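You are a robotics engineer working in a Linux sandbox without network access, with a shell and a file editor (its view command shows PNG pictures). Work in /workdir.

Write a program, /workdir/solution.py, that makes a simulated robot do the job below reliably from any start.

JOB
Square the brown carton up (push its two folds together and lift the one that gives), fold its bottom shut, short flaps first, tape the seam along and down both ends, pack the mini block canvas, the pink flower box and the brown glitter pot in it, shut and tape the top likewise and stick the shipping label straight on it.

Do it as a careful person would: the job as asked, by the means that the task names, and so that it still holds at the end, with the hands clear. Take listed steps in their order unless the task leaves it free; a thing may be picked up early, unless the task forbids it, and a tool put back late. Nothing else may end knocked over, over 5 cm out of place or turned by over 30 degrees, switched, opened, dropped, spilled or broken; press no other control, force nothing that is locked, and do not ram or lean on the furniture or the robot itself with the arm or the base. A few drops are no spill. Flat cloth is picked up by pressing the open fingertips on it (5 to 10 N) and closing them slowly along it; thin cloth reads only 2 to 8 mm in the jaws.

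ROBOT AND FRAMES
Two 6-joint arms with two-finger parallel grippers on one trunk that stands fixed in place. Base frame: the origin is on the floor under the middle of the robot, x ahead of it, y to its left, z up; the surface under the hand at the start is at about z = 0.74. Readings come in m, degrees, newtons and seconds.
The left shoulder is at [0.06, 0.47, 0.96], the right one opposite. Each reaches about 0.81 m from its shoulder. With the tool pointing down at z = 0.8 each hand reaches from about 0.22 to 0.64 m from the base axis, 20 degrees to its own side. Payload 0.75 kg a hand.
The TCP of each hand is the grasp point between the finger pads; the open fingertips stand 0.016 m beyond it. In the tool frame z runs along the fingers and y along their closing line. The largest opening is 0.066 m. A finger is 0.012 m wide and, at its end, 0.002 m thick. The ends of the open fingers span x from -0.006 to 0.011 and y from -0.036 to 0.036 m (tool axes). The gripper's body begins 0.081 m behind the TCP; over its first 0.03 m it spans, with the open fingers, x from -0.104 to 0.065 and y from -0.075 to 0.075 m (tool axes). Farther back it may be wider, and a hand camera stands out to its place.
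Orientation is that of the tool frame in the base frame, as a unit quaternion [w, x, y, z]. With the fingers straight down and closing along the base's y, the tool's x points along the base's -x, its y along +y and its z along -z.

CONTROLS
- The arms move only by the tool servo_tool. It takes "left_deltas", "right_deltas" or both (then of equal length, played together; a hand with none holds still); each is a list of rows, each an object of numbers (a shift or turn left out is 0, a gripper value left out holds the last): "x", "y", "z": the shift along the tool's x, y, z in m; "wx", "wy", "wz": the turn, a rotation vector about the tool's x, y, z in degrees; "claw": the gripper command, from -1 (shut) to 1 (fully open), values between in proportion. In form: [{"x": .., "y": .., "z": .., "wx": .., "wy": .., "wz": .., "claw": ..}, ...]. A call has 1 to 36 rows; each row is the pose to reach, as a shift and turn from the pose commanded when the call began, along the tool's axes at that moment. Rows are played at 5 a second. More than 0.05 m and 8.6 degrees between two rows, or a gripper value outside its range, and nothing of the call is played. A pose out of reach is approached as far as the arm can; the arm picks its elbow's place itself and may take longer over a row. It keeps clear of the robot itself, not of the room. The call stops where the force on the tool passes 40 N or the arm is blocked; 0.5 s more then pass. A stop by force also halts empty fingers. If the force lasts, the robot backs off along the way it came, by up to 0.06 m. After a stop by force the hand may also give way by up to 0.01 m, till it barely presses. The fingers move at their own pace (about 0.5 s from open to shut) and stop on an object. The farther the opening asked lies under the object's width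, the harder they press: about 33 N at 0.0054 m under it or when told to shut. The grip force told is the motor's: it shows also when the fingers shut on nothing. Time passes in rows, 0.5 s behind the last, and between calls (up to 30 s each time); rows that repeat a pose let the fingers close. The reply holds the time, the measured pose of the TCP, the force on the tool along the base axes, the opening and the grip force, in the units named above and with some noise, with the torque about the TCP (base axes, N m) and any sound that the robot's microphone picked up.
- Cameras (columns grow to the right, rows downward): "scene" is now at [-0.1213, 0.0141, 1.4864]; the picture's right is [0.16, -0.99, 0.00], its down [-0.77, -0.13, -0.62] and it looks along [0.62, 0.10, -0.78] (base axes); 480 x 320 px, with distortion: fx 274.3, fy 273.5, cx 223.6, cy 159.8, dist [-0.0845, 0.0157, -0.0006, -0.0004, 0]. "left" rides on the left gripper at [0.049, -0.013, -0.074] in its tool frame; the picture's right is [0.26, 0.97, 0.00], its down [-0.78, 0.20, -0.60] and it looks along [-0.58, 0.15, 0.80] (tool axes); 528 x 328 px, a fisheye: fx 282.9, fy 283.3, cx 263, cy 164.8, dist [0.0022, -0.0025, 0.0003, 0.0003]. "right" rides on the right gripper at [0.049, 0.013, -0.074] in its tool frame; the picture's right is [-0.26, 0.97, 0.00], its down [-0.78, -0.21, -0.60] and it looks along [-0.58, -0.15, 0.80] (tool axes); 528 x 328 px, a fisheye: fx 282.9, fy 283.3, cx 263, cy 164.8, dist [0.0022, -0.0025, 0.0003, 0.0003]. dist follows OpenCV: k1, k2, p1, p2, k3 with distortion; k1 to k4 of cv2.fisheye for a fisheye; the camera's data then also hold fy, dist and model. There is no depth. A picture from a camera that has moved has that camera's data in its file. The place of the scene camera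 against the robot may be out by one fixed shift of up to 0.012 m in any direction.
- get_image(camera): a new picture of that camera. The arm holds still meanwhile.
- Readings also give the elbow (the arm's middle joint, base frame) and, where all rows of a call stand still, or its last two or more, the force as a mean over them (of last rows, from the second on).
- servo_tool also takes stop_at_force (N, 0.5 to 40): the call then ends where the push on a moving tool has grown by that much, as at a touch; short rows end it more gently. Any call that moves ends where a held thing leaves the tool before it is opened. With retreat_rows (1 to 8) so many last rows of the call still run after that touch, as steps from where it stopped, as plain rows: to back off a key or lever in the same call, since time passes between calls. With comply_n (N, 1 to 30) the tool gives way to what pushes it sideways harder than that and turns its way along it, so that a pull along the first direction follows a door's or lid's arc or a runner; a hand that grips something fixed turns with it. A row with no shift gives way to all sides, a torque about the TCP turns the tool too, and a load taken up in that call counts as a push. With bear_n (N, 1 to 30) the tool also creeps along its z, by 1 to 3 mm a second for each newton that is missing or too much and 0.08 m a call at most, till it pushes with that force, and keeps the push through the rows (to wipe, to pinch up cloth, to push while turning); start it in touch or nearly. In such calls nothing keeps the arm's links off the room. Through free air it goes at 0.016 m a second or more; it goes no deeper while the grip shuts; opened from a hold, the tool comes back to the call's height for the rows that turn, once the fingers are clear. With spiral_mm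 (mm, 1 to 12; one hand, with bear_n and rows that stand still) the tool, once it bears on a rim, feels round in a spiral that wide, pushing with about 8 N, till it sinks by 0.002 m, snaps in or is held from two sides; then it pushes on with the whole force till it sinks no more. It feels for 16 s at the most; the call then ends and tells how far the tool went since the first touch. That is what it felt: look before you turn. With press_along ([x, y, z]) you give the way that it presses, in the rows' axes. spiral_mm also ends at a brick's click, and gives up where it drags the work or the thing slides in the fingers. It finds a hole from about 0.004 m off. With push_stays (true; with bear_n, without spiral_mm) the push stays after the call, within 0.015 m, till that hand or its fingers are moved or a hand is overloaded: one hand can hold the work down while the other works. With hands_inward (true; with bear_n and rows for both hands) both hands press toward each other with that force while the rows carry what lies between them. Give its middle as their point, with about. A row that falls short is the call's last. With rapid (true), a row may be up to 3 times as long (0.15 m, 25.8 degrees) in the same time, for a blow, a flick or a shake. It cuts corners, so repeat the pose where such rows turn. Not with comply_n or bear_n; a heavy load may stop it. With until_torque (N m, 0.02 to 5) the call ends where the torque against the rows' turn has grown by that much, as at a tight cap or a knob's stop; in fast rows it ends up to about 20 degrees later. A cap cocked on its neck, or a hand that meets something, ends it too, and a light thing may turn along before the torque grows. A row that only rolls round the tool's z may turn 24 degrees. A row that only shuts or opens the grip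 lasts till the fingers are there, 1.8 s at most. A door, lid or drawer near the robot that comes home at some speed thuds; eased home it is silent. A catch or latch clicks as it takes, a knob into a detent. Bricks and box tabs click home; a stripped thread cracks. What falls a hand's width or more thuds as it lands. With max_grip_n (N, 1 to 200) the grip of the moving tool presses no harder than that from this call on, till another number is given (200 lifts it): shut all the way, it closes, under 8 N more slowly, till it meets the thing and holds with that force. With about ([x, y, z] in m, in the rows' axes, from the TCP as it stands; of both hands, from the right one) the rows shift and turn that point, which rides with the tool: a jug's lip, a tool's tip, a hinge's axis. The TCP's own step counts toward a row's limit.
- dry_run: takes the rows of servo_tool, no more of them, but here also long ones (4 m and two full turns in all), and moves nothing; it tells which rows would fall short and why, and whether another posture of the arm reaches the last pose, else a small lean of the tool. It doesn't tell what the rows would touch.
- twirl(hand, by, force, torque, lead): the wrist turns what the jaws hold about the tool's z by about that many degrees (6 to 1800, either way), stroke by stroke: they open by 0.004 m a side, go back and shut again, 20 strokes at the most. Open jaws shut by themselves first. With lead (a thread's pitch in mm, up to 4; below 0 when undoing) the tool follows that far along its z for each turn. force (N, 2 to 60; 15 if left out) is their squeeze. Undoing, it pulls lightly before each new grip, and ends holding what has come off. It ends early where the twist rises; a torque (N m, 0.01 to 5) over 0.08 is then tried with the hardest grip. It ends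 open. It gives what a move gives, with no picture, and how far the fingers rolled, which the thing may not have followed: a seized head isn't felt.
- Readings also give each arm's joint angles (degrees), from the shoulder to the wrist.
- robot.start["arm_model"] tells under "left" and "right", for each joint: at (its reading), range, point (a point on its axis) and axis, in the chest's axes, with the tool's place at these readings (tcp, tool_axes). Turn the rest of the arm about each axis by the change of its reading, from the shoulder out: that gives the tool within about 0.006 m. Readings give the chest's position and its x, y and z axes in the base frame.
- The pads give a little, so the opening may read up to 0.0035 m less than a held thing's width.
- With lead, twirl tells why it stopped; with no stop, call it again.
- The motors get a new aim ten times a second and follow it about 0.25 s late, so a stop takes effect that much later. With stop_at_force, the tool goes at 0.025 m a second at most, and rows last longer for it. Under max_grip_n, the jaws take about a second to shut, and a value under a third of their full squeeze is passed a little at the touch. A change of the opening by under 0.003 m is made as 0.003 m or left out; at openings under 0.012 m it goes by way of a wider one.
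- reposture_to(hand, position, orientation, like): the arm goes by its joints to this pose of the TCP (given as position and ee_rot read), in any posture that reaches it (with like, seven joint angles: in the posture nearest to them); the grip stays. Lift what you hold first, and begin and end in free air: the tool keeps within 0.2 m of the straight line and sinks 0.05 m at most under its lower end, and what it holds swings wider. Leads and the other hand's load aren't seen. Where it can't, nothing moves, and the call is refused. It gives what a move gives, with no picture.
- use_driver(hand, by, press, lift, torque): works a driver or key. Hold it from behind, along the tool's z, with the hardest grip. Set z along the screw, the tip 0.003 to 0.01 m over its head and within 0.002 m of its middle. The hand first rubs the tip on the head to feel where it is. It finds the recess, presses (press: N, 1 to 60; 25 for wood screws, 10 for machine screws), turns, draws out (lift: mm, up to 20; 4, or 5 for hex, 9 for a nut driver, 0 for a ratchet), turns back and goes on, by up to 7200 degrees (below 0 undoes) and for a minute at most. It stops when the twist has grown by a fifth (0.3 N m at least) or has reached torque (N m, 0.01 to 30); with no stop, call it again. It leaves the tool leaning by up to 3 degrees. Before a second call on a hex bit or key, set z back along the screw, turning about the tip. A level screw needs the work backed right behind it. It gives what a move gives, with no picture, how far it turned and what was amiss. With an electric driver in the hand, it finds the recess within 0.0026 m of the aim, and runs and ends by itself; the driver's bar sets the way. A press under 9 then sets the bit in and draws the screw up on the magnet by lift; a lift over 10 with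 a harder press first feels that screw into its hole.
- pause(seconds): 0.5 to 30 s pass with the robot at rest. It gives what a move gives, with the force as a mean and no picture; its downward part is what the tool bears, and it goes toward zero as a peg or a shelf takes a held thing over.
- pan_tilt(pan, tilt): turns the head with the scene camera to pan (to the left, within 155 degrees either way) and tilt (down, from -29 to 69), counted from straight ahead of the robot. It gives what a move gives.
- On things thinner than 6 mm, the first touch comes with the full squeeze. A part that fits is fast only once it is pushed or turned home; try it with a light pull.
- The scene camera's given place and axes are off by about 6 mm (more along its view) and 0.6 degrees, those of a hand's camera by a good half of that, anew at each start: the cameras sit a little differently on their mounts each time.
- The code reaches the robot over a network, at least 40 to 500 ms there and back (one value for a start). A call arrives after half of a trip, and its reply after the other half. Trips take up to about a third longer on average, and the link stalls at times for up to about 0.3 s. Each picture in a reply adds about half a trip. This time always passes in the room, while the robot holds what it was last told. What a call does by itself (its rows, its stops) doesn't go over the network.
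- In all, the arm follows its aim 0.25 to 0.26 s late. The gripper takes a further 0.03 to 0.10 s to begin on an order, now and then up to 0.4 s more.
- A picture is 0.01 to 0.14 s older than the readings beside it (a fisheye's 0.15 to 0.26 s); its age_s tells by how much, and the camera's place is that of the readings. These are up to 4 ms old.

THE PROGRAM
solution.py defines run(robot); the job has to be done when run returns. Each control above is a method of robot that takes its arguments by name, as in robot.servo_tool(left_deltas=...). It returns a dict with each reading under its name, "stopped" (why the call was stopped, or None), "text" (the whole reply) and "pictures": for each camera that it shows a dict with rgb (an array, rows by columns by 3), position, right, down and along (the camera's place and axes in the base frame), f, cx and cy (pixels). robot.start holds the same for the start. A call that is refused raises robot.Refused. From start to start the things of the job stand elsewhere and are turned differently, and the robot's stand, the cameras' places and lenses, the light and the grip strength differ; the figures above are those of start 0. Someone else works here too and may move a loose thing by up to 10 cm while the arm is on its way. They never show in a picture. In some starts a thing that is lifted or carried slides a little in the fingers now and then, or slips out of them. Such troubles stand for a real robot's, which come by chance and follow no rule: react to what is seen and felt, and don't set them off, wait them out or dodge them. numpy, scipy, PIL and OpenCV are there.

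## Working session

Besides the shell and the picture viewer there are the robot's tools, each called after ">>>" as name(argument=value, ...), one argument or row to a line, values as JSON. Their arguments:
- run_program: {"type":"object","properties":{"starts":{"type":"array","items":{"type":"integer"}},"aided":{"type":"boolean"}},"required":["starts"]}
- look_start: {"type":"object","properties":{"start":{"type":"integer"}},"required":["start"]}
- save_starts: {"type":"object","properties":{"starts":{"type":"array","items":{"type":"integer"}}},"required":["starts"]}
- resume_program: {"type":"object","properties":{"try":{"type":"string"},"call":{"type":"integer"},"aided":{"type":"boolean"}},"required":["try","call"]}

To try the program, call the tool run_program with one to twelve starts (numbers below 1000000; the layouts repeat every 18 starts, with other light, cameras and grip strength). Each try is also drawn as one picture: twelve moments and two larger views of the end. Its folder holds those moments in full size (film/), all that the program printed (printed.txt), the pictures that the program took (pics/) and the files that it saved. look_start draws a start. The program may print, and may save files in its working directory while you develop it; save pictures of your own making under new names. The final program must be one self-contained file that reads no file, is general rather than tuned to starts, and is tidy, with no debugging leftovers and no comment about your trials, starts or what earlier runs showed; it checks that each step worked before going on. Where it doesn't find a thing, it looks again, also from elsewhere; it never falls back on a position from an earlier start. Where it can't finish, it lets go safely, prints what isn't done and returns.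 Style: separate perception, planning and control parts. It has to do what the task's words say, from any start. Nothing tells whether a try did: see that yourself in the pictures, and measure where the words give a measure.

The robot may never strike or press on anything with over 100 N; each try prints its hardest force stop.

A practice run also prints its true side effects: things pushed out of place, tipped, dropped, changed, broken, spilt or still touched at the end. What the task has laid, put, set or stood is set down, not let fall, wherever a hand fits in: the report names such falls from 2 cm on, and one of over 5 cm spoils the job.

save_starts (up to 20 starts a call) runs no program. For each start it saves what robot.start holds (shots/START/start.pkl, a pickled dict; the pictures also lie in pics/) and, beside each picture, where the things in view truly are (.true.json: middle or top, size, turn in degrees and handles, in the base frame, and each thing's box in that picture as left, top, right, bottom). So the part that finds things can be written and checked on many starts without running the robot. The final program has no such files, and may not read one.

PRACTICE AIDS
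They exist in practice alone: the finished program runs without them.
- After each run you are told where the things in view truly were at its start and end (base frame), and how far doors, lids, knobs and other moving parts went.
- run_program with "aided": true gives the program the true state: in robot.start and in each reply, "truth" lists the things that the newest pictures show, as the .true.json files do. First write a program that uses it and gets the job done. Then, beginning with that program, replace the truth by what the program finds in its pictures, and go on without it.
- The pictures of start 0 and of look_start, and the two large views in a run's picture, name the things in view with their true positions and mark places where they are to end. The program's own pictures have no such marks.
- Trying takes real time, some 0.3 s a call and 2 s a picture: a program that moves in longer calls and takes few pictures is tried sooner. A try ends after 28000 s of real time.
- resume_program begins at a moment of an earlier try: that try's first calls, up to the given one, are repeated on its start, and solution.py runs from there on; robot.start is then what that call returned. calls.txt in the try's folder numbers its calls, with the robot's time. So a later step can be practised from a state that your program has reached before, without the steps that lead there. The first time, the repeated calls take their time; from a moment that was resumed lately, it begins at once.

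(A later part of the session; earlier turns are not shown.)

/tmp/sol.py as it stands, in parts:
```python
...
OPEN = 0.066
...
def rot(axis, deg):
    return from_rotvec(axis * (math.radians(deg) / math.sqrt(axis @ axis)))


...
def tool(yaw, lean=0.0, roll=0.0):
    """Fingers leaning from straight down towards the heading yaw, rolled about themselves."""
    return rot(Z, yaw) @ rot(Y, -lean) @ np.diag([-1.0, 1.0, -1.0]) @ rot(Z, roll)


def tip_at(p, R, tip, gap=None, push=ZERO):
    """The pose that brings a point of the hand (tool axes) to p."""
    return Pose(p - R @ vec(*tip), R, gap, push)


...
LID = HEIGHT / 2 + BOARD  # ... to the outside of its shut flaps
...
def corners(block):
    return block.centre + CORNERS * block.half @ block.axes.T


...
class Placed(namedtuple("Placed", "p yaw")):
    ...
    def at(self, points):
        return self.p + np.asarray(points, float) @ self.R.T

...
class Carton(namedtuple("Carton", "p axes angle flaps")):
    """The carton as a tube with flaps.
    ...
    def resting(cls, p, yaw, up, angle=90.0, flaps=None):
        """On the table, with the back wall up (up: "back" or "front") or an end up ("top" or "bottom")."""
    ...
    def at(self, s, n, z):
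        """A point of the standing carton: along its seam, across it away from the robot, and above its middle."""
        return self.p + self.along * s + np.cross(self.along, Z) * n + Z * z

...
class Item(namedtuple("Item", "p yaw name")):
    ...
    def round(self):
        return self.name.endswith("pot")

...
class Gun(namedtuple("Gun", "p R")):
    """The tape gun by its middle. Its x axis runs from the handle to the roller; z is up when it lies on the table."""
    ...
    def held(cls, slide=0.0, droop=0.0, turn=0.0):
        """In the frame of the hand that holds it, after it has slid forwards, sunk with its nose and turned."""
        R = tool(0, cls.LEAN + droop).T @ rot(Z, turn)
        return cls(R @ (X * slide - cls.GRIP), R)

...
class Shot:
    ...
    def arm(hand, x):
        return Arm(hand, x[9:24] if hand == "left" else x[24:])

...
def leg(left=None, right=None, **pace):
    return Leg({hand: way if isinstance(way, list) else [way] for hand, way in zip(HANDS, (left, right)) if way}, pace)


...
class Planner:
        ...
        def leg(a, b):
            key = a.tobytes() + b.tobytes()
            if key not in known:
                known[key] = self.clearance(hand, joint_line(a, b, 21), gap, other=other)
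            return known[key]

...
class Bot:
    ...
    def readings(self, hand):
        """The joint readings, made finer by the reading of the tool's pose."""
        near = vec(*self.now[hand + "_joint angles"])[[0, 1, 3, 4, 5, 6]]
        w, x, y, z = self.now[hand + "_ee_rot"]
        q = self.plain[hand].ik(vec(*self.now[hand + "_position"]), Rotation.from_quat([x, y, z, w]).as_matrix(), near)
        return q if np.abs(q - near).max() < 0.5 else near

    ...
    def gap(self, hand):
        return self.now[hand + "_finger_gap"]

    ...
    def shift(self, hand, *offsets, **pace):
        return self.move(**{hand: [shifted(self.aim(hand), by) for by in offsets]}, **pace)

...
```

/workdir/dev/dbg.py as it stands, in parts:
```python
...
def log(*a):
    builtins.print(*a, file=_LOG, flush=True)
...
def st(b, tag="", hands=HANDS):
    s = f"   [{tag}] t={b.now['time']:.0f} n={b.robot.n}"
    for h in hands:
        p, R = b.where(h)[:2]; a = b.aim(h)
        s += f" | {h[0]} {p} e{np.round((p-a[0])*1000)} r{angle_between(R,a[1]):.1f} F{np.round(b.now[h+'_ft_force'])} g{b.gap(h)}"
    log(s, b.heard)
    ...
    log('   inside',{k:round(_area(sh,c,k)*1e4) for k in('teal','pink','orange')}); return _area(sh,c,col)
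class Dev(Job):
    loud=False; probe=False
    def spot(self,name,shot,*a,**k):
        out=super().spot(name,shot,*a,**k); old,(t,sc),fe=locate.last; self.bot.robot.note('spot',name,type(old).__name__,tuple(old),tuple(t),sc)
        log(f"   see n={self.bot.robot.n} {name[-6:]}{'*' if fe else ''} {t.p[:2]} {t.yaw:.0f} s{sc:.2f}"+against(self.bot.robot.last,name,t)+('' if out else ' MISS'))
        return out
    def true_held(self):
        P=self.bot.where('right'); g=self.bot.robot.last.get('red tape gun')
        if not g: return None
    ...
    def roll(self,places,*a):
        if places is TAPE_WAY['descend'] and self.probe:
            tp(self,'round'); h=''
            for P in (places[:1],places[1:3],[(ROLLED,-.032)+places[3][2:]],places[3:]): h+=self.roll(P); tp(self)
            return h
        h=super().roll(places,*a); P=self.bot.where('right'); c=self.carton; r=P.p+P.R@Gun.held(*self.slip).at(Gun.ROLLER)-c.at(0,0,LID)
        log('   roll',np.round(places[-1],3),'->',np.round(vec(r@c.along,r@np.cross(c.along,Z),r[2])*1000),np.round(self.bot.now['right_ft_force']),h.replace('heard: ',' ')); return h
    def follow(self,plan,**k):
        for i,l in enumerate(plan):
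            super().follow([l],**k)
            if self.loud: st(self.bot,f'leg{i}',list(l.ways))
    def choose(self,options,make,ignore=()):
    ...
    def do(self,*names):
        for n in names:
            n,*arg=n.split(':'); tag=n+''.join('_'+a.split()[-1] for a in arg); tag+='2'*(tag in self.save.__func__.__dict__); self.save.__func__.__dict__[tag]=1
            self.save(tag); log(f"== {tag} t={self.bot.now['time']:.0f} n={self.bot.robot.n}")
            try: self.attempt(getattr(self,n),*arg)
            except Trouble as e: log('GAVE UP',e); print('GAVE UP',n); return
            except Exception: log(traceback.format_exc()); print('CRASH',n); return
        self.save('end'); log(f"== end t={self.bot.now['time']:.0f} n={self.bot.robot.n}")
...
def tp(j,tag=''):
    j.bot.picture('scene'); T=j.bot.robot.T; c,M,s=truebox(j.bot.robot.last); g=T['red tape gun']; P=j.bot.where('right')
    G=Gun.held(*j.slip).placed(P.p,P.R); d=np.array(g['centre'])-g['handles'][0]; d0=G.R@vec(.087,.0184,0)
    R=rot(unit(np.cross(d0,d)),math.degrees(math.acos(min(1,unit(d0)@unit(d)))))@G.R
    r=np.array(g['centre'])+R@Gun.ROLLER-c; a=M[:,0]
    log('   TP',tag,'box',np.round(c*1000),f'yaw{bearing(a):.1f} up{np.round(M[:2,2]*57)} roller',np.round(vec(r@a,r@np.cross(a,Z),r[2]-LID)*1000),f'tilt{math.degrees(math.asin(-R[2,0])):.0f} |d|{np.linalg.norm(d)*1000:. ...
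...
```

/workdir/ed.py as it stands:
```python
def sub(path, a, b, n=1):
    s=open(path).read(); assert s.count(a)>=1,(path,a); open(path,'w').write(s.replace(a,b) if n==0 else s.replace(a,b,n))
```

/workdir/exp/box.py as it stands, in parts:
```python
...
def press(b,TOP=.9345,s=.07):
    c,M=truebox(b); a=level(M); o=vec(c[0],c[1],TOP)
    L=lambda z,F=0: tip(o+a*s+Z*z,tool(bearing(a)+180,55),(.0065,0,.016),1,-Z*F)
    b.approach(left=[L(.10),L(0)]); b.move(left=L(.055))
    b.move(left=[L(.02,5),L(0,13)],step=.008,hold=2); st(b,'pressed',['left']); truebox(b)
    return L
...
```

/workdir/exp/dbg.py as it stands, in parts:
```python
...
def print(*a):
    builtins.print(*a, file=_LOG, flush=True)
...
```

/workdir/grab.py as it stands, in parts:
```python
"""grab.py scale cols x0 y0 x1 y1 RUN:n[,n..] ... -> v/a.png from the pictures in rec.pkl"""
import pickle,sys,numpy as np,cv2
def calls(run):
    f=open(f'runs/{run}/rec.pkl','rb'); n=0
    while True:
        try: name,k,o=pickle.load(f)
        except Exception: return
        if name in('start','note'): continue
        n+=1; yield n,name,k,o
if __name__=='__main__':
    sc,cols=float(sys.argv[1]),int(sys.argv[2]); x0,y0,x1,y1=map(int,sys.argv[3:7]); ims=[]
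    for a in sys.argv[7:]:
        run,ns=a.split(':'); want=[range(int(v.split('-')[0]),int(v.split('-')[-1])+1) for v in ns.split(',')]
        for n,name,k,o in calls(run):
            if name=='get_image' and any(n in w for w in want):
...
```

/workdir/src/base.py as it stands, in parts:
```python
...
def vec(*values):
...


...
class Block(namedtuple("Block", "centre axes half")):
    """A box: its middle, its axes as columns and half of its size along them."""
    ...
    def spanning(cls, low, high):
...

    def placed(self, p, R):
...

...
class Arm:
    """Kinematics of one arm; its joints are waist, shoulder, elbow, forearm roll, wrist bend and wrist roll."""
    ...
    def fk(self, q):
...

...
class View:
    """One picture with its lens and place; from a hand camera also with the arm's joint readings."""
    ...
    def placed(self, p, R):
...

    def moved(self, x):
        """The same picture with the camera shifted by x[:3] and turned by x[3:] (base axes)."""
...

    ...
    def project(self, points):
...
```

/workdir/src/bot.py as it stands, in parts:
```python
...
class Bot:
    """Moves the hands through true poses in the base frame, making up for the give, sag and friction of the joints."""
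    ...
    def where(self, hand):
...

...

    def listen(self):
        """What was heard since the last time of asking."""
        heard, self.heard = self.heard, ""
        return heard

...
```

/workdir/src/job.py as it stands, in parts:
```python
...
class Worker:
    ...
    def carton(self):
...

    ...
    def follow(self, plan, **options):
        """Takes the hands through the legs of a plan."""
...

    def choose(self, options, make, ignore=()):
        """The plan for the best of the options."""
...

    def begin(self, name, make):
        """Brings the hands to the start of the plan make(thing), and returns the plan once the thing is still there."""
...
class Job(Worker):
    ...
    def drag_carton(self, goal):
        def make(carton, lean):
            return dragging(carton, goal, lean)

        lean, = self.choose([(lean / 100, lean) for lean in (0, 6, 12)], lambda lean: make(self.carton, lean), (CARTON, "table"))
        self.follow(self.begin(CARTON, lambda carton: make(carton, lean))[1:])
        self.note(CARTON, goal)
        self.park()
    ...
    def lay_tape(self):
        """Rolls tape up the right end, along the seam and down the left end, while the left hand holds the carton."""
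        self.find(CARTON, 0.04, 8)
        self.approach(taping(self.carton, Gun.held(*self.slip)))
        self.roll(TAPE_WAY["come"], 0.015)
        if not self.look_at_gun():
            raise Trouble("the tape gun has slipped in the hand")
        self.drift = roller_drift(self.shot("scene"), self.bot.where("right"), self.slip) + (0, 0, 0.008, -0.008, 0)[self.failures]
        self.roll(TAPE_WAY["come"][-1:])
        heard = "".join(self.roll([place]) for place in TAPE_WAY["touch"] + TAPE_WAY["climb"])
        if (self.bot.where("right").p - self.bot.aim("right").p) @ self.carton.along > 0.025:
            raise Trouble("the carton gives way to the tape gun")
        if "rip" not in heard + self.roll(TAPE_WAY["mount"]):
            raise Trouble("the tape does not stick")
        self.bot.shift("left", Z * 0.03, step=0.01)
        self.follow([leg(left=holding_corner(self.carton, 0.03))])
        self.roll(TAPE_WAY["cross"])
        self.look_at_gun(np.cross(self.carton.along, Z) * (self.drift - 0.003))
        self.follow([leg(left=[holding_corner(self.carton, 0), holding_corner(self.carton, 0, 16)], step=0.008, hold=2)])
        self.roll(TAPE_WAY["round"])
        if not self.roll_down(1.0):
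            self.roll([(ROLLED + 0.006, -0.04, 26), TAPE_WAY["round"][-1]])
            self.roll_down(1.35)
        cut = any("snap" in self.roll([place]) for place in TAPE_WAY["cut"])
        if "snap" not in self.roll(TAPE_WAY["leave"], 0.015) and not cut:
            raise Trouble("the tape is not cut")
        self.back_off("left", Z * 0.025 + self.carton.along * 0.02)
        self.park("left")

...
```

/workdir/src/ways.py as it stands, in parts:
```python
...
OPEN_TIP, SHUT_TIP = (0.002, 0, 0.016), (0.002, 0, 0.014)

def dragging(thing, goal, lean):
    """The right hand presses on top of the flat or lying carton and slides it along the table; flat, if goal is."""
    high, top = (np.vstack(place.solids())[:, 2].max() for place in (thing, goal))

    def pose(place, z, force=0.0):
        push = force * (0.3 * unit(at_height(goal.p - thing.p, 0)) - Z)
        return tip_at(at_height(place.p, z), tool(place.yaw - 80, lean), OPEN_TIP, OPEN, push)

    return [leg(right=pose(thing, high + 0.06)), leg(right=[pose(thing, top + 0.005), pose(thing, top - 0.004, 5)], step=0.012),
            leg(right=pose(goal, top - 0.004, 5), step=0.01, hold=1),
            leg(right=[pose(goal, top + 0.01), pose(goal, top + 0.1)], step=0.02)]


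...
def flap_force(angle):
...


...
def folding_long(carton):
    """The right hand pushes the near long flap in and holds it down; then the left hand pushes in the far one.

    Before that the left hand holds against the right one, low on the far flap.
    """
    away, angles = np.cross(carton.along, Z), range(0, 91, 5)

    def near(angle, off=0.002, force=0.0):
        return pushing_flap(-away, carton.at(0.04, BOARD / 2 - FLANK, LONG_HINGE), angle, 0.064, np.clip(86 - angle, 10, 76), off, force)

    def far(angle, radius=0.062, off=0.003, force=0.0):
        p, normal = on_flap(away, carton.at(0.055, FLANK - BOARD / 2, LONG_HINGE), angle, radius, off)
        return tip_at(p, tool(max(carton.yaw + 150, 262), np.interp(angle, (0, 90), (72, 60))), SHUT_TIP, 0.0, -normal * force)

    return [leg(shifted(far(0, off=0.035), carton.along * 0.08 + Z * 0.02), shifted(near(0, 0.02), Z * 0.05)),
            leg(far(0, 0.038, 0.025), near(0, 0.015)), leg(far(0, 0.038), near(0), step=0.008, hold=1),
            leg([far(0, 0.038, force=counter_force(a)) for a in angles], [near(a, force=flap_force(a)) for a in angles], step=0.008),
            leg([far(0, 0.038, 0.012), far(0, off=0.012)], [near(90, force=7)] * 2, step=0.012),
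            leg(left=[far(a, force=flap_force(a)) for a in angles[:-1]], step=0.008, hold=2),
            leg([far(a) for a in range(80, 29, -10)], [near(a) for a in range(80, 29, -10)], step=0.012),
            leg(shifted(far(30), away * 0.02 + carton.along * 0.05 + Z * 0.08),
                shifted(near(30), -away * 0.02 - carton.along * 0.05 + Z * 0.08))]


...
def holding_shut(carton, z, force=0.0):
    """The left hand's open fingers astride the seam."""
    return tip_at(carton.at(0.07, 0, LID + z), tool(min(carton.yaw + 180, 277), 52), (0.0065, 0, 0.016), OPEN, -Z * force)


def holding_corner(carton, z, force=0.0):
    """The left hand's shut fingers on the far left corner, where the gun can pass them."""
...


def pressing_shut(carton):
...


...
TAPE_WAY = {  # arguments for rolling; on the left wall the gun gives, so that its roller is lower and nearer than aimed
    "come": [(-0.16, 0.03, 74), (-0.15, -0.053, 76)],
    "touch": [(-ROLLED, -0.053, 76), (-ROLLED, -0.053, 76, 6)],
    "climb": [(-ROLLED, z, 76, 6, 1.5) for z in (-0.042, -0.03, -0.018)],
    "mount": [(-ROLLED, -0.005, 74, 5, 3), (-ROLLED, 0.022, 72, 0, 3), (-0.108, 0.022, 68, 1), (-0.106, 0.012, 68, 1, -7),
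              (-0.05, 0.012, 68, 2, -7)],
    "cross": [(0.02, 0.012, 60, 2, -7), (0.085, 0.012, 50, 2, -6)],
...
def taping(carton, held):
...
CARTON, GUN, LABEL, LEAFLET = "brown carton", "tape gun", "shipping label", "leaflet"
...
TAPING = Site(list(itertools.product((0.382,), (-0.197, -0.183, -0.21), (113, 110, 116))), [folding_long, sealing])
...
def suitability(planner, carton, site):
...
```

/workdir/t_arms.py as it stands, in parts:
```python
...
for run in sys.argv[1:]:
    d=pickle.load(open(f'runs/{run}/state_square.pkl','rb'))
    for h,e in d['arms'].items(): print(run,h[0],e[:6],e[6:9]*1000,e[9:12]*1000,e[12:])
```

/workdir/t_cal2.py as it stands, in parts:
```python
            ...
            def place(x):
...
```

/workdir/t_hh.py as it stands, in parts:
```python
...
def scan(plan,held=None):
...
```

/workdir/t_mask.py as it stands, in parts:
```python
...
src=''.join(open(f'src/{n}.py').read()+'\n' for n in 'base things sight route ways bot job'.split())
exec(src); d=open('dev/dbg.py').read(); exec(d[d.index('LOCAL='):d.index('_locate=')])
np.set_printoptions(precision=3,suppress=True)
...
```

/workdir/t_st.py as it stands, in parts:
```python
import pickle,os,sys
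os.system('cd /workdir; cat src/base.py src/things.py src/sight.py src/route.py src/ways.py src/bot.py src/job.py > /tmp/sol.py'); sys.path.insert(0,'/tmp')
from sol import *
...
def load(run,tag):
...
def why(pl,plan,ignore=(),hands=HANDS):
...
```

```bash
cd /workdir && cat > t_ov.py <<'E'
"""overlay of modelled fingertips on scene pictures: t_ov.py hand RUN:n ..."""
from t_st import *
from grab import calls
import cv2
hand=sys.argv[1]; ims=[]
for a in sys.argv[2:]:
    run,n0=a.split(':'); st=pickle.load(open(f'runs/{run}/state_square.pkl','rb')); arm=Arm(hand,st['arms'][hand]); now={}
    for n,name,k,o in calls(run):
        now.update(o)
        if n==int(n0): break
    v=View(o['pictures']['scene']).moved(st['vars']['head']); q=vec(*now[hand+'_joint angles'])[[0,1,3,4,5,6]]+arm.offset
    p,R=arm.fk(q); g=now[hand+'_finger_gap']/2
    P=np.vstack([p+R@vec(.002,g,.014),p+R@vec(.002,-g,.014),corners(Block.spanning((-0.023,-0.075,-0.10),(0.023,0.075,-0.075)).placed(p,R))])
    uv=v.project(P); uv=uv[0] if isinstance(uv,tuple) else uv; c=(uv[0]*.5+uv[2:].mean(0)*.5).astype(int); S=5; H=36
    im=cv2.resize(np.array(o['pictures']['scene']['rgb'])[c[1]-H:c[1]+H,c[0]-H:c[0]+H],None,fx=S,fy=S,interpolation=cv2.INTER_CUBIC)
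    for i,u in enumerate(uv): cv2.circle(im,tuple(((u-c+H+.5)*S).astype(int).tolist()),2,(255,0,0) if i<2 else (0,255,0),-1)
    ims.append(im)
cv2.imwrite('v/a.png',np.hstack(ims)[...,::-1])
E
grep -n "def " src/base.py | sed -n 18,50p | cut -c1-90 | tr '\n' ';'; python3 t_ov.py left 107_start4:214 107_start12:234 107_start10:197 107_start5:223
```

```text
108:def between(a, b, t):;116:    def spanning(cls, low, high):;120:    def placed(self, p, R):;123:    def points(self, spacing=1.0):;128:    def distance(self, points):;140:    def __init__(self, hand, error=np.zeros(15)):;146:    def chain(self, q):;161:    def fk(self, q):;164:    def ik(self, p, R, near=None):;187:    def flipped(q):;191:    def margin(self, q):;196:    def weight(self, q):;207:    def __init__(self, picture, joints=None):;218:    def placed(self, p, R):;223:    def moved(self, x):;227:    def in_hand(self, arm):;232:    def on_arm(self, arm):;237:    def project(self, points):;254:    def rays(self, uv):;261:    def on_level(self, uv, z):;
```

View /workdir/v/a.png

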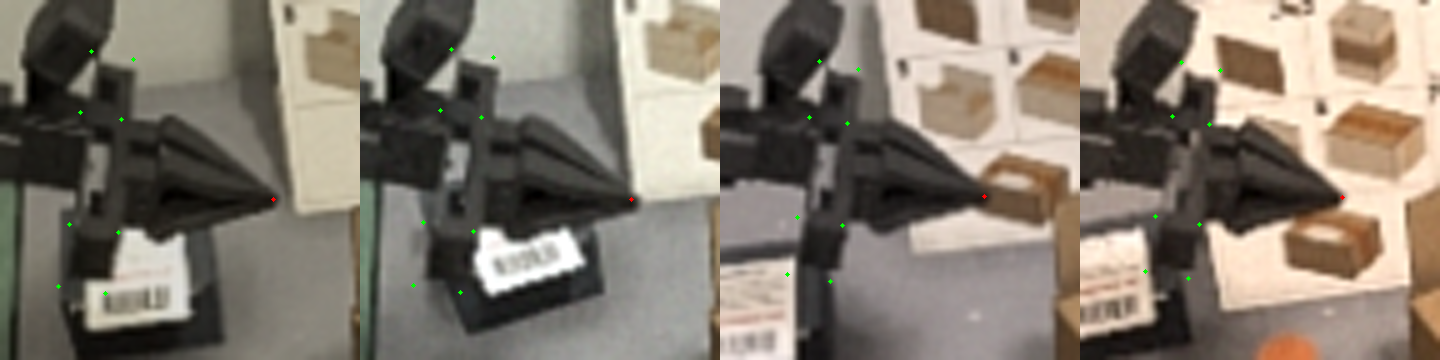

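```bash
cd /workdir && cat > e.py <<'E'
from ed import sub
W='src/ways.py'; J='src/job.py'; B='src/bot.py'
sub(W,'def dragging(thing, goal, lean):','def dragging(thing, goal, lean, tilt=0.0):')
sub(W,'tool(place.yaw - 80, lean), OPEN_TIP, OPEN, push)','tool(place.yaw - 80, lean) @ rot(X, -tilt), OPEN_TIP, OPEN, push)')
sub(W,"leg(left=[far(a, force=flap_force(a)) for a in angles[:-1]], step=0.008, hold=2),",
      "leg(left=[far(a, force=np.interp(a, (0, 15, 45, 70), (0, 8.5, 7, 5.7))) for a in angles[:-1]], step=0.008, hold=2),")
sub(W,'''    """The left hand's open fingers astride the seam."""
    return tip_at(carton.at(0.07, 0, LID + z)''','''    """The left hand's open fingers astride the seam, so far from the left end that the gun does not tip the carton."""
    return tip_at(carton.at(0.048, 0, LID + z)''')
sub(W,"(-0.05, 0.012, 68, 2, -7)],","(-0.062, 0.012, 68, 2, -7)],")
sub(J,'''        def make(carton, lean):
            return dragging(carton, goal, lean)

        lean, = self.choose([(lean / 100, lean) for lean in (0, 6, 12)], lambda lean: make(self.carton, lean), (CARTON, "table"))
        self.follow(self.begin(CARTON, lambda carton: make(carton, lean))[1:])
''','''        """The carton turns with the hand only if both fingertips bear on it, so the hand is first tilted till they do."""
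        options = [(lean / 100, lean) for lean in (0, 6, 12)]
        lean, = self.choose(options, lambda lean: dragging(self.carton, goal, lean), (CARTON, "table"))
        plan, tilt = self.begin(CARTON, lambda carton: dragging(carton, goal, lean)), 0.0
        for _ in range(4):
            plan = dragging(self.carton, goal, lean, tilt)
            self.follow(plan[1:2])
            if abs(self.bot.borne_at("right")) < 0.015:
                break
            tilt += np.clip(self.bot.borne_at("right") * 45, -1.6, 1.6)
        self.follow(plan[2:])
''')
sub(J,"plan, tilt = self.begin(CARTON, lambda carton: dragging(carton, goal, lean)), 0.0","self.begin(CARTON, lambda carton: dragging(carton, goal, lean))\n        tilt = 0.0")
sub(B,'''    def listen(self):''','''    def borne_at(self, hand):
        """Where along their closing line the fingers bear on what they press."""
        x, _, z = self.where(hand).R.T
        return x @ self.now[hand + "_ft_torque"] / min(z @ self.now[hand + "_ft_force"], -10)

    def listen(self):''')
D='dev/dbg.py'
sub(D,"""h.replace('heard: ',' ')); return h""","""h.replace('heard: ',' '))
        if places[-1]==TAPE_WAY['climb'][-1] and self.bot.robot.T: tp(self)
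        return h
    def feel_table(self,h,p):
        v=super().feel_table(h,p); log('   lift',h,round(v*1000,1)); return v""")
sub(D,"class Dev(Job):","_borne=Bot.borne_at\ndef _b(s,h):\n    v=_borne(s,h); log('   borne',round(v*1000)); return v\nBot.borne_at=_b\nclass Dev(Job):")
E
python3 e.py; cat dev/x.py; cat > t_x.py <<'E'
from t_hh import *
for run in ('107_start12','107_start5','107_start10','106_start4'):
    W,pl=load(run,'tape'); c0=W[CARTON]
    for y,yaw in ((-.2,116),(-.197,112),(-.183,110),(-.21,113)):
        c=Carton.resting(vec(.383,y,0),yaw,'bottom',90,c0.flaps)
        print(run,y,yaw,why(pl,pressing_shut(c)+[leg(left=holding_corner(c,0))],(CARTON,)),round(suitability(pl,c,TAPING),2))
H=Gun.held(); T=taping(c,H); print('tape',scan([leg(left=holding_shut(c,0))]+T[:4]+[leg(left=holding_shut(c,0.03))],H))
E
python3 t_x.py
```

```text
TRIES=3
def run(robot):
    j=start(robot); j.do(*ALL)
107_start12 -0.2 116  | l m22 j1=48@0.91 c166 atform@0.91 0.7
107_start12 -0.197 112  | l m18 j1=52@0.92 c158 atform@0.92 0.91
107_start12 -0.183 110  | l m18 j1=52@0.92 c159 atform@0.92 -5.47
107_start12 -0.21 113  | l m16 j1=54@0.92 c154 atform@0.92 1.0
107_start5 -0.2 116  | l m21 j1=49@0.91 c151 er pot@0.91 0.88
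107_start5 -0.197 112  | l m17 j1=53@0.92 c150 er pot@0.92 0.76
107_start5 -0.183 110  | l m18 j1=52@0.92 c149 er pot@0.92 -6.07
107_start5 -0.21 113  | l m15 j1=55@0.92 c151 atform@0.92 0.95
107_start10 -0.2 116  | l m22 j1=48@0.91 c163 atform@0.91 0.79
107_start10 -0.197 112  | l m18 j1=52@0.92 c155 atform@0.92 0.3
107_start10 -0.183 110  | l m19 j1=51@0.92 c156 atform@0.92 -4.67
107_start10 -0.21 113  | l m17 j1=54@0.92 c151 atform@0.92 0.84
106_start4 -0.2 116  | l m22 j1=48@0.91 c157  label@0.91 0.76
106_start4 -0.197 112  | l m18 j1=52@0.92 c150  label@0.92 0.58
106_start4 -0.183 110  | l m18 j1=52@0.92 c144  label@0.92 -5.99
106_start4 -0.21 113  | l m16 j1=54@0.92 c149 atform@0.92 0.78
tape  1.1:115 2.0:92 3.0:93 4.4:45 5.0:26brk/rail
```

```bash
cd /workdir && python3 - <<'E'
from ed import sub
sub('src/job.py','self.bot.shift("left", Z * 0.03, step=0.01)','self.bot.shift("left", Z * 0.03 + self.carton.along * 0.015, step=0.01)')
E
./mk.sh dev/dbg.py dev/x.py && python3 -c "import solution"
```

```text
(no output)
```

>>> run_program(
  starts=[4,8,12,11,15,16],
  aided=true,
)

```text
start 4: the program ran to its end; ended at 1369 s after 639 calls; force stops 0; side effects: none; picture: runs/108_start4/film.png
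truly, at the start (base frame, m): brown carton middle [0.485, -0.19, 0.742], turned -90.0 degrees; mini block canvas middle [0.368, -0.006, 0.757], turned -172.0 degrees; brown carton inside top [0.435, -0.19, 0.823], turned -90.0 degrees; pink flower box middle [0.5, 0.171, 0.757], turned -3.0 degrees; brown glitter pot middle [0.449, -0.041, 0.76], turned 13.0 degrees; shipping label middle [0.595, 0.075, 0.815], turned -90.0 degrees; brown carton back bottom flap middle [0.389, -0.35, 0.751], turned to 0.0 degrees (shut 90.0, open 0.0); brown carton back wall middle [0.485, -0.35, 0.751], turned to 178.0 degrees (shut 90.0, open 0.0); brown carton front bottom flap middle [0.389, -0.19, 0.742], turned to 0.0 degrees (shut 90.0, open 0.0); brown carton left bottom flap middle [0.393, -0.16, 0.748], turned to 0.0 degrees (shut 90.0, open 0.0); brown carton left wall middle [0.485, -0.16, 0.748], turned to 2.0 degrees (shut 90.0, open 0.0); brown carton back top flap middle [0.581, -0.35, 0.751], turned to 0.0 degrees (shut 90.0, open 0.0); brown carton front top flap middle [0.581, -0.19, 0.742], turned to 0.0 degrees (shut 90.0, open 0.0); brown carton left top flap middle [0.577, -0.16, 0.748], turned to 0.0 degrees (shut 90.0, open 0.0); label feeder middle [0.621, 0.075, 0.777], turned -90.0 degrees; red tape gun middle [0.514, -0.611, 0.769], turned 10.0 degrees
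truly, at the end (base frame, m): brown carton middle [0.467, -0.164, 0.797], turned -68.0 degrees; shipping label middle [0.357, -0.206, 0.855], turned -155.0 degrees; brown carton right top flap middle [0.418, -0.264, 0.847], turned to 93.2 degrees (shut 90.0, open 0.0); brown carton right wall middle [0.434, -0.301, 0.797], turned to 87.6 degrees (shut 90.0, open 0.0); brown carton back top flap middle [0.355, -0.216, 0.853], turned to 90.3 degrees (shut 90.0, open 0.0); red tape gun middle [0.521, -0.611, 0.769], turned 8.0 degrees; brown carton back wall middle [0.318, -0.232, 0.797], turned to 92.4 degrees (shut 90.0, open 0.0); brown carton front top flap middle [0.429, -0.179, 0.853], turned to 90.3 degrees (shut 90.0, open 0.0); brown carton left top flap middle [0.367, -0.131, 0.847], turned to 92.3 degrees (shut 90.0, open 0.0); brown carton left wall middle [0.35, -0.094, 0.797], turned to 87.6 degrees (shut 90.0, open 0.0); label feeder middle [0.621, 0.075, 0.777], turned -90.0 degrees
truly, parts that move: brown carton back bottom flap turns from 90 (shut) to 0 (open) degrees: 0 at the start, 0 to 90.5 on the way, 90.1 at the end; brown carton back wall turns from 90 (shut) to 0 (open) degrees: 178 at the start, 45 to 178 on the way, 92.4 at the end; brown carton front bottom flap turns from 90 (shut) to 0 (open) degrees: 0 at the start, 0 to 90.5 on the way, 90 at the end; brown carton left bottom flap turns from 90 (shut) to 0 (open) degrees: 0 at the start, 0 to 165.1 on the way, 89.8 at the end; brown carton left wall turns from 90 (shut) to 0 (open) degrees: 2 at the start, 2 to 135 on the way, 87.6 at the end; brown carton back top flap turns from 90 (shut) to 0 (open) degrees: 0 at the start, 0 to 90.4 on the way, 90.3 at the end; brown carton front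 top flap turns from 90 (shut) to 0 (open) degrees: 0 at the start, 0 to 90.4 on the way, 90.3 at the end; brown carton left top flap turns from 90 (shut) to 0 (open) degrees: 0 at the start, 0 to 159.3 on the way, 92.3 at the end

start 8: the program ran to its end; ended at 358 s after 186 calls; force stops 0; side effects: none; picture: runs/108_start8/film.png
truly, at the start (base frame, m): brown carton middle [0.398, -0.131, 0.742], turned -56.0 degrees; mini block canvas middle [0.378, 0.075, 0.757], turned 105.0 degrees; brown carton inside top [0.357, -0.159, 0.823], turned -56.0 degrees; pink flower box middle [0.366, 0.199, 0.757], turned 122.0 degrees; brown glitter pot middle [0.486, 0.058, 0.76], turned -24.0 degrees; shipping label middle [0.595, 0.144, 0.815], turned -64.0 degrees; brown carton left top flap middle [0.458, -0.055, 0.748], turned to 0.0 degrees (shut 90.0, open 0.0); brown carton left bottom flap middle [0.305, -0.158, 0.748], turned to 0.0 degrees (shut 90.0, open 0.0); brown carton left wall middle [0.382, -0.106, 0.748], turned to 2.0 degrees (shut 90.0, open 0.0); brown carton front bottom flap middle [0.318, -0.185, 0.742], turned to 0.0 degrees (shut 90.0, open 0.0); brown carton front top flap middle [0.478, -0.078, 0.742], turned to 0.0 degrees (shut 90.0, open 0.0); brown carton back bottom flap middle [0.407, -0.318, 0.751], turned to 0.0 degrees (shut 90.0, open 0.0); label feeder middle [0.618, 0.155, 0.777], turned -64.0 degrees; brown carton back wall middle [0.487, -0.264, 0.751], turned to 178.0 degrees (shut 90.0, open 0.0); brown carton back top flap middle [0.567, -0.211, 0.751], turned to 0.0 degrees (shut 90.0, open 0.0)
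truly, at the end (base frame, m): brown carton middle [0.401, -0.068, 0.742], turned -77.0 degrees; mini block canvas middle [0.462, 0.247, 0.757], turned 31.0 degrees; brown carton inside top [0.352, -0.079, 0.823], turned -77.0 degrees; pink flower box middle [0.366, 0.199, 0.757], turned 122.0 degrees; brown glitter pot middle [0.341, 0.283, 0.76], turned -85.0 degrees; shipping label middle [0.595, 0.144, 0.815], turned -64.0 degrees; red tape gun middle [0.478, -0.475, 0.769], turned 7.0 degrees; brown carton right bottom flap middle [0.352, -0.274, 0.745], turned to -0.0 degrees (shut 90.0, open 0.0); brown carton back bottom flap middle [0.342, -0.245, 0.751], turned to 0.0 degrees (shut 90.0, open 0.0); brown carton right wall middle [0.443, -0.254, 0.745], turned to 2.0 degrees (shut 90.0, open 0.0); brown carton back wall middle [0.436, -0.224, 0.751], turned to 178.0 degrees (shut 90.0, open 0.0); label feeder middle [0.618, 0.155, 0.777], turned -64.0 degrees; brown carton left wall middle [0.394, -0.039, 0.748], turned to 2.0 degrees (shut 90.0, open 0.0); brown carton left bottom flap middle [0.304, -0.059, 0.748], turned to 0.0 degrees (shut 90.0, open 0.0); brown carton back top flap middle [0.53, -0.203, 0.751], turned to 0.0 degrees (shut 90.0, open 0.0); brown carton left top flap middle [0.484, -0.018, 0.748], turned to 0.0 degrees (shut 90.0, open 0.0)
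truly, parts that move: brown carton left top flap turns from 90 (shut) to 0 (open) degrees: 0 at the start, 0 to 0 on the way, 0 at the end; brown carton left bottom flap turns from 90 (shut) to 0 (open) degrees: 0 at the start, 0 to 0 on the way, 0 at the end; brown carton left wall turns from 90 (shut) to 0 (open) degrees: 2 at the start, 2 to 2 on the way, 2 at the end; brown carton front bottom flap turns from 90 (shut) to 0 (open) degrees: 0 at the start, 0 to 0 on the way, 0 at the end; brown carton front top flap turns from 90 (shut) to 0 (open) degrees: 0 at the start, 0 to 0 on the way, 0 at the end; brown carton back bottom flap turns from 90 (shut) to 0 (open) degrees: 0 at the start, 0 to 0 on the way, 0 at the end; brown carton back wall turns from 90 (shut) to 0 (open) degrees: 178 at the start, 178 to 178 on the way, 178 at the end; brown carton back top flap turns from 90 (shut) to 0 (open) degrees: 0 at the start, 0 to 0 on the way, 0 at the end
trouble: the hands have no room or no reach for it
trouble: the hands have no room or no reach for it
trouble: the hands have no room or no reach for it
GAVE UP square

start 12: the program ran to its end; ended at 1210 s after 631 calls; force stops 0; side effects: none; picture: runs/108_start12/film.png
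truly, at the start (base frame, m): mini block canvas middle [0.37, -0.049, 0.757], turned 175.0 degrees; brown carton inside top [0.493, -0.187, 0.823], turned -101.0 degrees; pink flower box middle [0.458, 0.131, 0.757], turned -13.0 degrees; brown glitter pot middle [0.517, -0.002, 0.76], turned -61.0 degrees; shipping label middle [0.627, 0.058, 0.815], turned -76.0 degrees; brown carton back bottom flap middle [0.416, -0.334, 0.751], turned to 0.0 degrees (shut 90.0, open 0.0); brown carton back wall middle [0.51, -0.353, 0.751], turned to 178.0 degrees (shut 90.0, open 0.0); brown carton front bottom flap middle [0.447, -0.178, 0.742], turned to 0.0 degrees (shut 90.0, open 0.0); brown carton left bottom flap middle [0.457, -0.149, 0.748], turned to 0.0 degrees (shut 90.0, open 0.0); brown carton left wall middle [0.547, -0.167, 0.748], turned to 2.0 degrees (shut 90.0, open 0.0); brown carton back top flap middle [0.605, -0.372, 0.751], turned to 0.0 degrees (shut 90.0, open 0.0); label feeder middle [0.653, 0.064, 0.777], turned -76.0 degrees; red tape gun middle [0.524, -0.553, 0.769], turned 24.0 degrees; brown carton front top flap middle [0.636, -0.215, 0.742], turned to 0.0 degrees (shut 90.0, open 0.0); brown carton left top flap middle [0.638, -0.185, 0.748], turned to 0.0 degrees (shut 90.0, open 0.0)
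truly, at the end (base frame, m): brown carton middle [0.444, -0.164, 0.797], turned -63.0 degrees; shipping label middle [0.627, 0.058, 0.815], turned -76.0 degrees; brown carton right top flap middle [0.403, -0.268, 0.847], turned to 93.5 degrees (shut 90.0, open 0.0); brown carton right wall middle [0.423, -0.304, 0.797], turned to 87.6 degrees (shut 90.0, open 0.0); brown carton back top flap middle [0.337, -0.225, 0.853], turned to 90.3 degrees (shut 90.0, open 0.0); brown carton back wall middle [0.301, -0.244, 0.797], turned to 92.4 degrees (shut 90.0, open 0.0); red tape gun middle [0.526, -0.557, 0.769], turned 23.0 degrees; brown carton front top flap middle [0.407, -0.183, 0.853], turned to 90.4 degrees (shut 90.0, open 0.0); brown carton left top flap middle [0.341, -0.14, 0.846], turned to 94.1 degrees (shut 90.0, open 0.0)
truly, parts that move: brown carton back bottom flap turns from 90 (shut) to 0 (open) degrees: 0 at the start, -1.5 to 90.5 on the way, 90 at the end; brown carton back wall turns from 90 (shut) to 0 (open) degrees: 178 at the start, 45 to 178 on the way, 92.4 at the end; brown carton front bottom flap turns from 90 (shut) to 0 (open) degrees: 0 at the start, -0.7 to 90.5 on the way, 90 at the end; brown carton left bottom flap turns from 90 (shut) to 0 (open) degrees: 0 at the start, 0 to 164.9 on the way, 89.7 at the end; brown carton left wall turns from 90 (shut) to 0 (open) degrees: 2 at the start, 2 to 135 on the way, 87.6 at the end; brown carton back top flap turns from 90 (shut) to 0 (open) degrees: 0 at the start, -1 to 90.4 on the way, 90.3 at the end; brown carton front top flap turns from 90 (shut) to 0 (open) degrees: 0 at the start, -1.7 to 90.4 on the way, 90.4 at the end; brown carton left top flap turns from 90 (shut)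 to 0 (open) degrees: 0 at the start, 0 to 164.6 on the way, 94.1 at the end
trouble: the hands have no room or no reach for it
trouble: the left hand does not reach [0.58 0.05 0.82]
trouble: the left hand does not reach [0.58 0.05 0.82]
trouble: the left hand does not reach [0.58 0.05 0.82]
GAVE UP take_label

start 11: the program ran to its end; ended at 1675 s after 794 calls; force stops 0; side effects: none; picture: runs/108_start11/film.png
truly, at the start (base frame, m): brown carton middle [0.385, -0.14, 0.742], turned -90.0 degrees; mini block canvas middle [0.359, 0.153, 0.757], turned -93.0 degrees; brown carton inside top [0.335, -0.14, 0.823], turned -90.0 degrees; pink flower box middle [0.273, 0.181, 0.757], turned 6.0 degrees; brown glitter pot middle [0.399, 0.065, 0.76], turned -119.0 degrees; shipping label middle [0.495, 0.125, 0.815], turned -90.0 degrees; brown carton left bottom flap middle [0.293, -0.11, 0.748], turned to 0.0 degrees (shut 90.0, open 0.0); brown carton front bottom flap middle [0.289, -0.14, 0.742], turned to 0.0 degrees (shut 90.0, open 0.0); brown carton left wall middle [0.385, -0.11, 0.748], turned to 2.0 degrees (shut 90.0, open 0.0); brown carton left top flap middle [0.477, -0.11, 0.748], turned to 0.0 degrees (shut 90.0, open 0.0); brown carton back bottom flap middle [0.289, -0.3, 0.751], turned to 0.0 degrees (shut 90.0, open 0.0); brown carton front top flap middle [0.481, -0.14, 0.742], turned to 0.0 degrees (shut 90.0, open 0.0); brown carton back wall middle [0.385, -0.3, 0.751], turned to 178.0 degrees (shut 90.0, open 0.0); label feeder middle [0.521, 0.125, 0.777], turned -90.0 degrees; brown carton back top flap middle [0.481, -0.3, 0.751], turned to 0.0 degrees (shut 90.0, open 0.0); carton leaflet middle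 [0.709, -0.22, 0.873], turned -90.0 degrees
truly, at the end (base frame, m): brown carton middle [0.459, -0.17, 0.797], turned -68.0 degrees; shipping label middle [0.495, 0.125, 0.815], turned -90.0 degrees; red tape gun middle [0.432, -0.566, 0.769], turned 9.0 degrees; brown carton right top flap middle [0.409, -0.271, 0.845], turned to 96.4 degrees (shut 90.0, open 0.0); brown carton right wall middle [0.425, -0.308, 0.797], turned to 87.6 degrees (shut 90.0, open 0.0); brown carton back top flap middle [0.347, -0.222, 0.853], turned to 90.4 degrees (shut 90.0, open 0.0); brown carton back wall middle [0.309, -0.237, 0.797], turned to 92.4 degrees (shut 90.0, open 0.0); label feeder middle [0.521, 0.125, 0.777], turned -90.0 degrees; brown carton front top flap middle [0.421, -0.185, 0.853], turned to 90.5 degrees (shut 90.0, open 0.0); brown carton left top flap middle [0.359, -0.136, 0.843], turned to 98.3 degrees (shut 90.0, open 0.0); brown carton left wall middle [0.343, -0.1, 0.797], turned to 87.6 degrees (shut 90.0, open 0.0)
truly, parts that move: brown carton left bottom flap turns from 90 (shut) to 0 (open) degrees: 0 at the start, 0 to 166.9 on the way, 89.7 at the end; brown carton front bottom flap turns from 90 (shut) to 0 (open) degrees: 0 at the start, -0.4 to 90.5 on the way, 90.1 at the end; brown carton left wall turns from 90 (shut) to 0 (open) degrees: 2 at the start, 2 to 135 on the way, 87.6 at the end; brown carton left top flap turns from 90 (shut) to 0 (open) degrees: 0 at the start, 0 to 172 on the way, 98.3 at the end; brown carton back bottom flap turns from 90 (shut) to 0 (open) degrees: 0 at the start, -0.9 to 90.5 on the way, 90 at the end; brown carton front top flap turns from 90 (shut) to 0 (open) degrees: 0 at the start, -0.1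 to 90.5 on the way, 90.5 at the end; brown carton back wall turns from 90 (shut) to 0 (open) degrees: 178 at the start, 45 to 178 on the way, 92.4 at the end; brown carton back top flap turns from 90 (shut) to 0 (open) degrees: 0 at the start, -0.7 to 90.5 on the way, 90.4 at the end
trouble: the tape is not all on
trouble: the tape is not all on
trouble: the tape is not all on
trouble: the tape is not all on
GAVE UP tape

start 15: the program ran to its end; ended at 780 s after 414 calls; force stops 1, the hardest at 55 N; side effects: none; picture: runs/108_start15/film.png
truly, at the start (base frame, m): brown carton middle [0.425, -0.116, 0.742], turned -74.0 degrees; mini block canvas middle [0.351, 0.064, 0.757], turned -97.0 degrees; brown carton inside top [0.377, -0.129, 0.823], turned -74.0 degrees; pink flower box middle [0.327, 0.185, 0.757], turned -151.0 degrees; brown glitter pot middle [0.449, 0.071, 0.76], turned 72.0 degrees; shipping label middle [0.533, 0.184, 0.815], turned -79.0 degrees; brown carton front bottom flap middle [0.332, -0.142, 0.742], turned to 0.0 degrees (shut 90.0, open 0.0); brown carton left bottom flap middle [0.328, -0.112, 0.748], turned to 0.0 degrees (shut 90.0, open 0.0); brown carton back bottom flap middle [0.375, -0.296, 0.751], turned to 0.0 degrees (shut 90.0, open 0.0); brown carton left wall middle [0.417, -0.087, 0.748], turned to 2.0 degrees (shut 90.0, open 0.0); brown carton back wall middle [0.468, -0.27, 0.751], turned to 178.0 degrees (shut 90.0, open 0.0); brown carton left top flap middle [0.506, -0.062, 0.748], turned to 0.0 degrees (shut 90.0, open 0.0); brown carton front top flap middle [0.518, -0.09, 0.742], turned to 0.0 degrees (shut 90.0, open 0.0); brown carton back top flap middle [0.561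, -0.243, 0.751], turned to 0.0 degrees (shut 90.0, open 0.0); label feeder middle [0.558, 0.189, 0.777], turned -79.0 degrees; carton leaflet middle [0.735, -0.188, 0.873], turned -87.0 degrees
truly, at the end (base frame, m): brown carton middle [0.392, -0.056, 0.797], turned -117.0 degrees; mini block canvas middle [0.336, 0.016, 0.765], turned 91.0 degrees; brown carton inside top [0.319, -0.018, 0.748], turned -117.0 degrees; pink flower box middle [0.327, 0.185, 0.757], turned -151.0 degrees; brown glitter pot middle [0.449, 0.071, 0.76], turned 72.0 degrees; shipping label middle [0.533, 0.184, 0.815], turned -79.0 degrees; brown carton left top flap middle [0.37, 0.079, 0.89], turned to -1.5 degrees (shut 90.0, open 0.0); red tape gun middle [0.452, -0.52, 0.769], turned 8.0 degrees; brown carton left wall middle [0.369, 0.078, 0.797], turned to 87.6 degrees (shut 90.0, open 0.0); brown carton back top flap middle [0.243, 0.014, 0.894], turned to -0.8 degrees (shut 90.0, open 0.0); brown carton back wall middle [0.244, 0.014, 0.797], turned to 92.4 degrees (shut 90.0, open 0.0); label feeder middle [0.558, 0.189, 0.777], turned -79.0 degrees; brown carton left bottom flap middle [0.352, 0.041, 0.746], turned to 90.0 degrees (shut 90.0, open 0.0); brown carton front top flap middle [0.393, -0.056, 0.894], turned to -1.4 degrees (shut 90.0, open 0.0); brown carton back bottom flap middle [0.28, -0.005, 0.742], turned to 90.3 degrees (shut 90.0, open 0.0); brown carton right top flap middle [0.266, -0.121, 0.89], turned to -0.0 degrees (shut 90.0, open 0.0)
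truly, parts that move: brown carton front bottom flap turns from 90 (shut) to 0 (open) degrees: 0 at the start, -0.1 to 90.6 on the way, 90.3 at the end; brown carton left bottom flap turns from 90 (shut) to 0 (open) degrees: 0 at the start, 0 to 165.3 on the way, 90 at the end; brown carton back bottom flap turns from 90 (shut) to 0 (open) degrees: 0 at the start, -0.7 to 90.4 on the way, 90.3 at the end; brown carton left wall turns from 90 (shut) to 0 (open) degrees: 2 at the start, 2 to 135 on the way, 87.6 at the end; brown carton back wall turns from 90 (shut) to 0 (open) degrees: 178 at the start, 45 to 178 on the way, 92.4 at the end; brown carton left top flap turns from 90 (shut) to 0 (open) degrees: 0 at the start, -1.5 to 0 on the way, -1.5 at the end; brown carton front top flap turns from 90 (shut) to 0 (open) degrees: 0 at the start, -3 to 1.3 on the way, -1.4 at the end; brown carton back top flap turns from 90 (shut) to 0 (open) degrees: 0 at the start, -0.8 to 4.5 on the way, -0.8 at the end
trouble: a hand was stopped (stopped in row 6 (right hand): the force
trouble: there is no room to put the pink flower box
trouble: there is no room to put the pink flower box
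trouble: there is no room to put the pink flower box
GAVE UP pack

start 16: the program ran to its end; ended at 1493 s after 732 calls; force stops 0; side effects: none; picture: runs/108_start16/film.png
truly, at the start (base frame, m): brown carton middle [0.363, -0.181, 0.742], turned -79.0 degrees; mini block canvas middle [0.36, 0.059, 0.757], turned 124.0 degrees; brown carton inside top [0.315, -0.19, 0.823], turned -79.0 degrees; pink flower box middle [0.332, 0.204, 0.757], turned 126.0 degrees; brown glitter pot middle [0.481, 0.001, 0.76], turned 33.0 degrees; shipping label middle [0.555, 0.129, 0.815], turned -73.0 degrees; brown carton left wall middle [0.358, -0.151, 0.748], turned to 2.0 degrees (shut 90.0, open 0.0); brown carton left bottom flap middle [0.267, -0.169, 0.748], turned to 0.0 degrees (shut 90.0, open 0.0); brown carton front bottom flap middle [0.269, -0.199, 0.742], turned to 0.0 degrees (shut 90.0, open 0.0); brown carton back wall middle [0.394, -0.338, 0.751], turned to 178.0 degrees (shut 90.0, open 0.0); brown carton left top flap middle [0.449, -0.133, 0.748], turned to 0.0 degrees (shut 90.0, open 0.0); brown carton front top flap middle [0.458, -0.162, 0.742], turned to 0.0 degrees (shut 90.0, open 0.0); brown carton back bottom flap middle [0.299, -0.356, 0.751], turned to 0.0 degrees (shut 90.0, open 0.0); brown carton back top flap middle [0.488, -0.319, 0.751], turned to 0.0 degrees (shut 90.0, open 0.0); label feeder middle [0.579, 0.136, 0.777], turned -73.0 degrees; red tape gun middle [0.418, -0.522, 0.769], turned 24.0 degrees
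truly, at the end (base frame, m): brown carton middle [0.461, -0.145, 0.797], turned -68.0 degrees; shipping label middle [0.351, -0.183, 0.855], turned -157.0 degrees; red tape gun middle [0.407, -0.527, 0.769], turned 25.0 degrees; brown carton right top flap middle [0.411, -0.245, 0.845], turned to 95.4 degrees (shut 90.0, open 0.0); brown carton right wall middle [0.427, -0.282, 0.797], turned to 87.8 degrees (shut 90.0, open 0.0); brown carton back top flap middle [0.349, -0.196, 0.853], turned to 90.4 degrees (shut 90.0, open 0.0); brown carton back wall middle [0.311, -0.211, 0.797], turned to 92.2 degrees (shut 90.0, open 0.0); brown carton front top flap middle [0.423, -0.16, 0.853], turned to 90.4 degrees (shut 90.0, open 0.0); label feeder middle [0.579, 0.136, 0.777], turned -74.0 degrees; brown carton left top flap middle [0.36, -0.111, 0.844], turned to 97.4 degrees (shut 90.0, open 0.0); brown carton left wall middle [0.344, -0.074, 0.797], turned to 87.8 degrees (shut 90.0, open 0.0)
truly, parts that move: brown carton left wall turns from 90 (shut) to 0 (open) degrees: 2 at the start, 2 to 135 on the way, 87.8 at the end; brown carton left bottom flap turns from 90 (shut) to 0 (open) degrees: 0 at the start, 0 to 164.6 on the way, 89.8 at the end; brown carton front bottom flap turns from 90 (shut) to 0 (open) degrees: 0 at the start, 0 to 90.5 on the way, 90.1 at the end; brown carton back wall turns from 90 (shut) to 0 (open) degrees: 178 at the start, 45 to 178 on the way, 92.2 at the end; brown carton left top flap turns from 90 (shut) to 0 (open) degrees: 0 at the start, 0 to 164.7 on the way, 97.4 at the end; brown carton front top flap turns from 90 (shut) to 0 (open) degrees: 0 at the start, -4.2 to 90.5 on the way, 90.4 at the end; brown carton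 back bottom flap turns from 90 (shut) to 0 (open) degrees: 0 at the start, -0.7 to 90.5 on the way, 90 at the end; brown carton back top flap turns from 90 (shut) to 0 (open) degrees: 0 at the start, -1.5 to 90.4 on the way, 90.4 at the end
trouble: a short flap does not stay folded
trouble: the long flaps do not give
```

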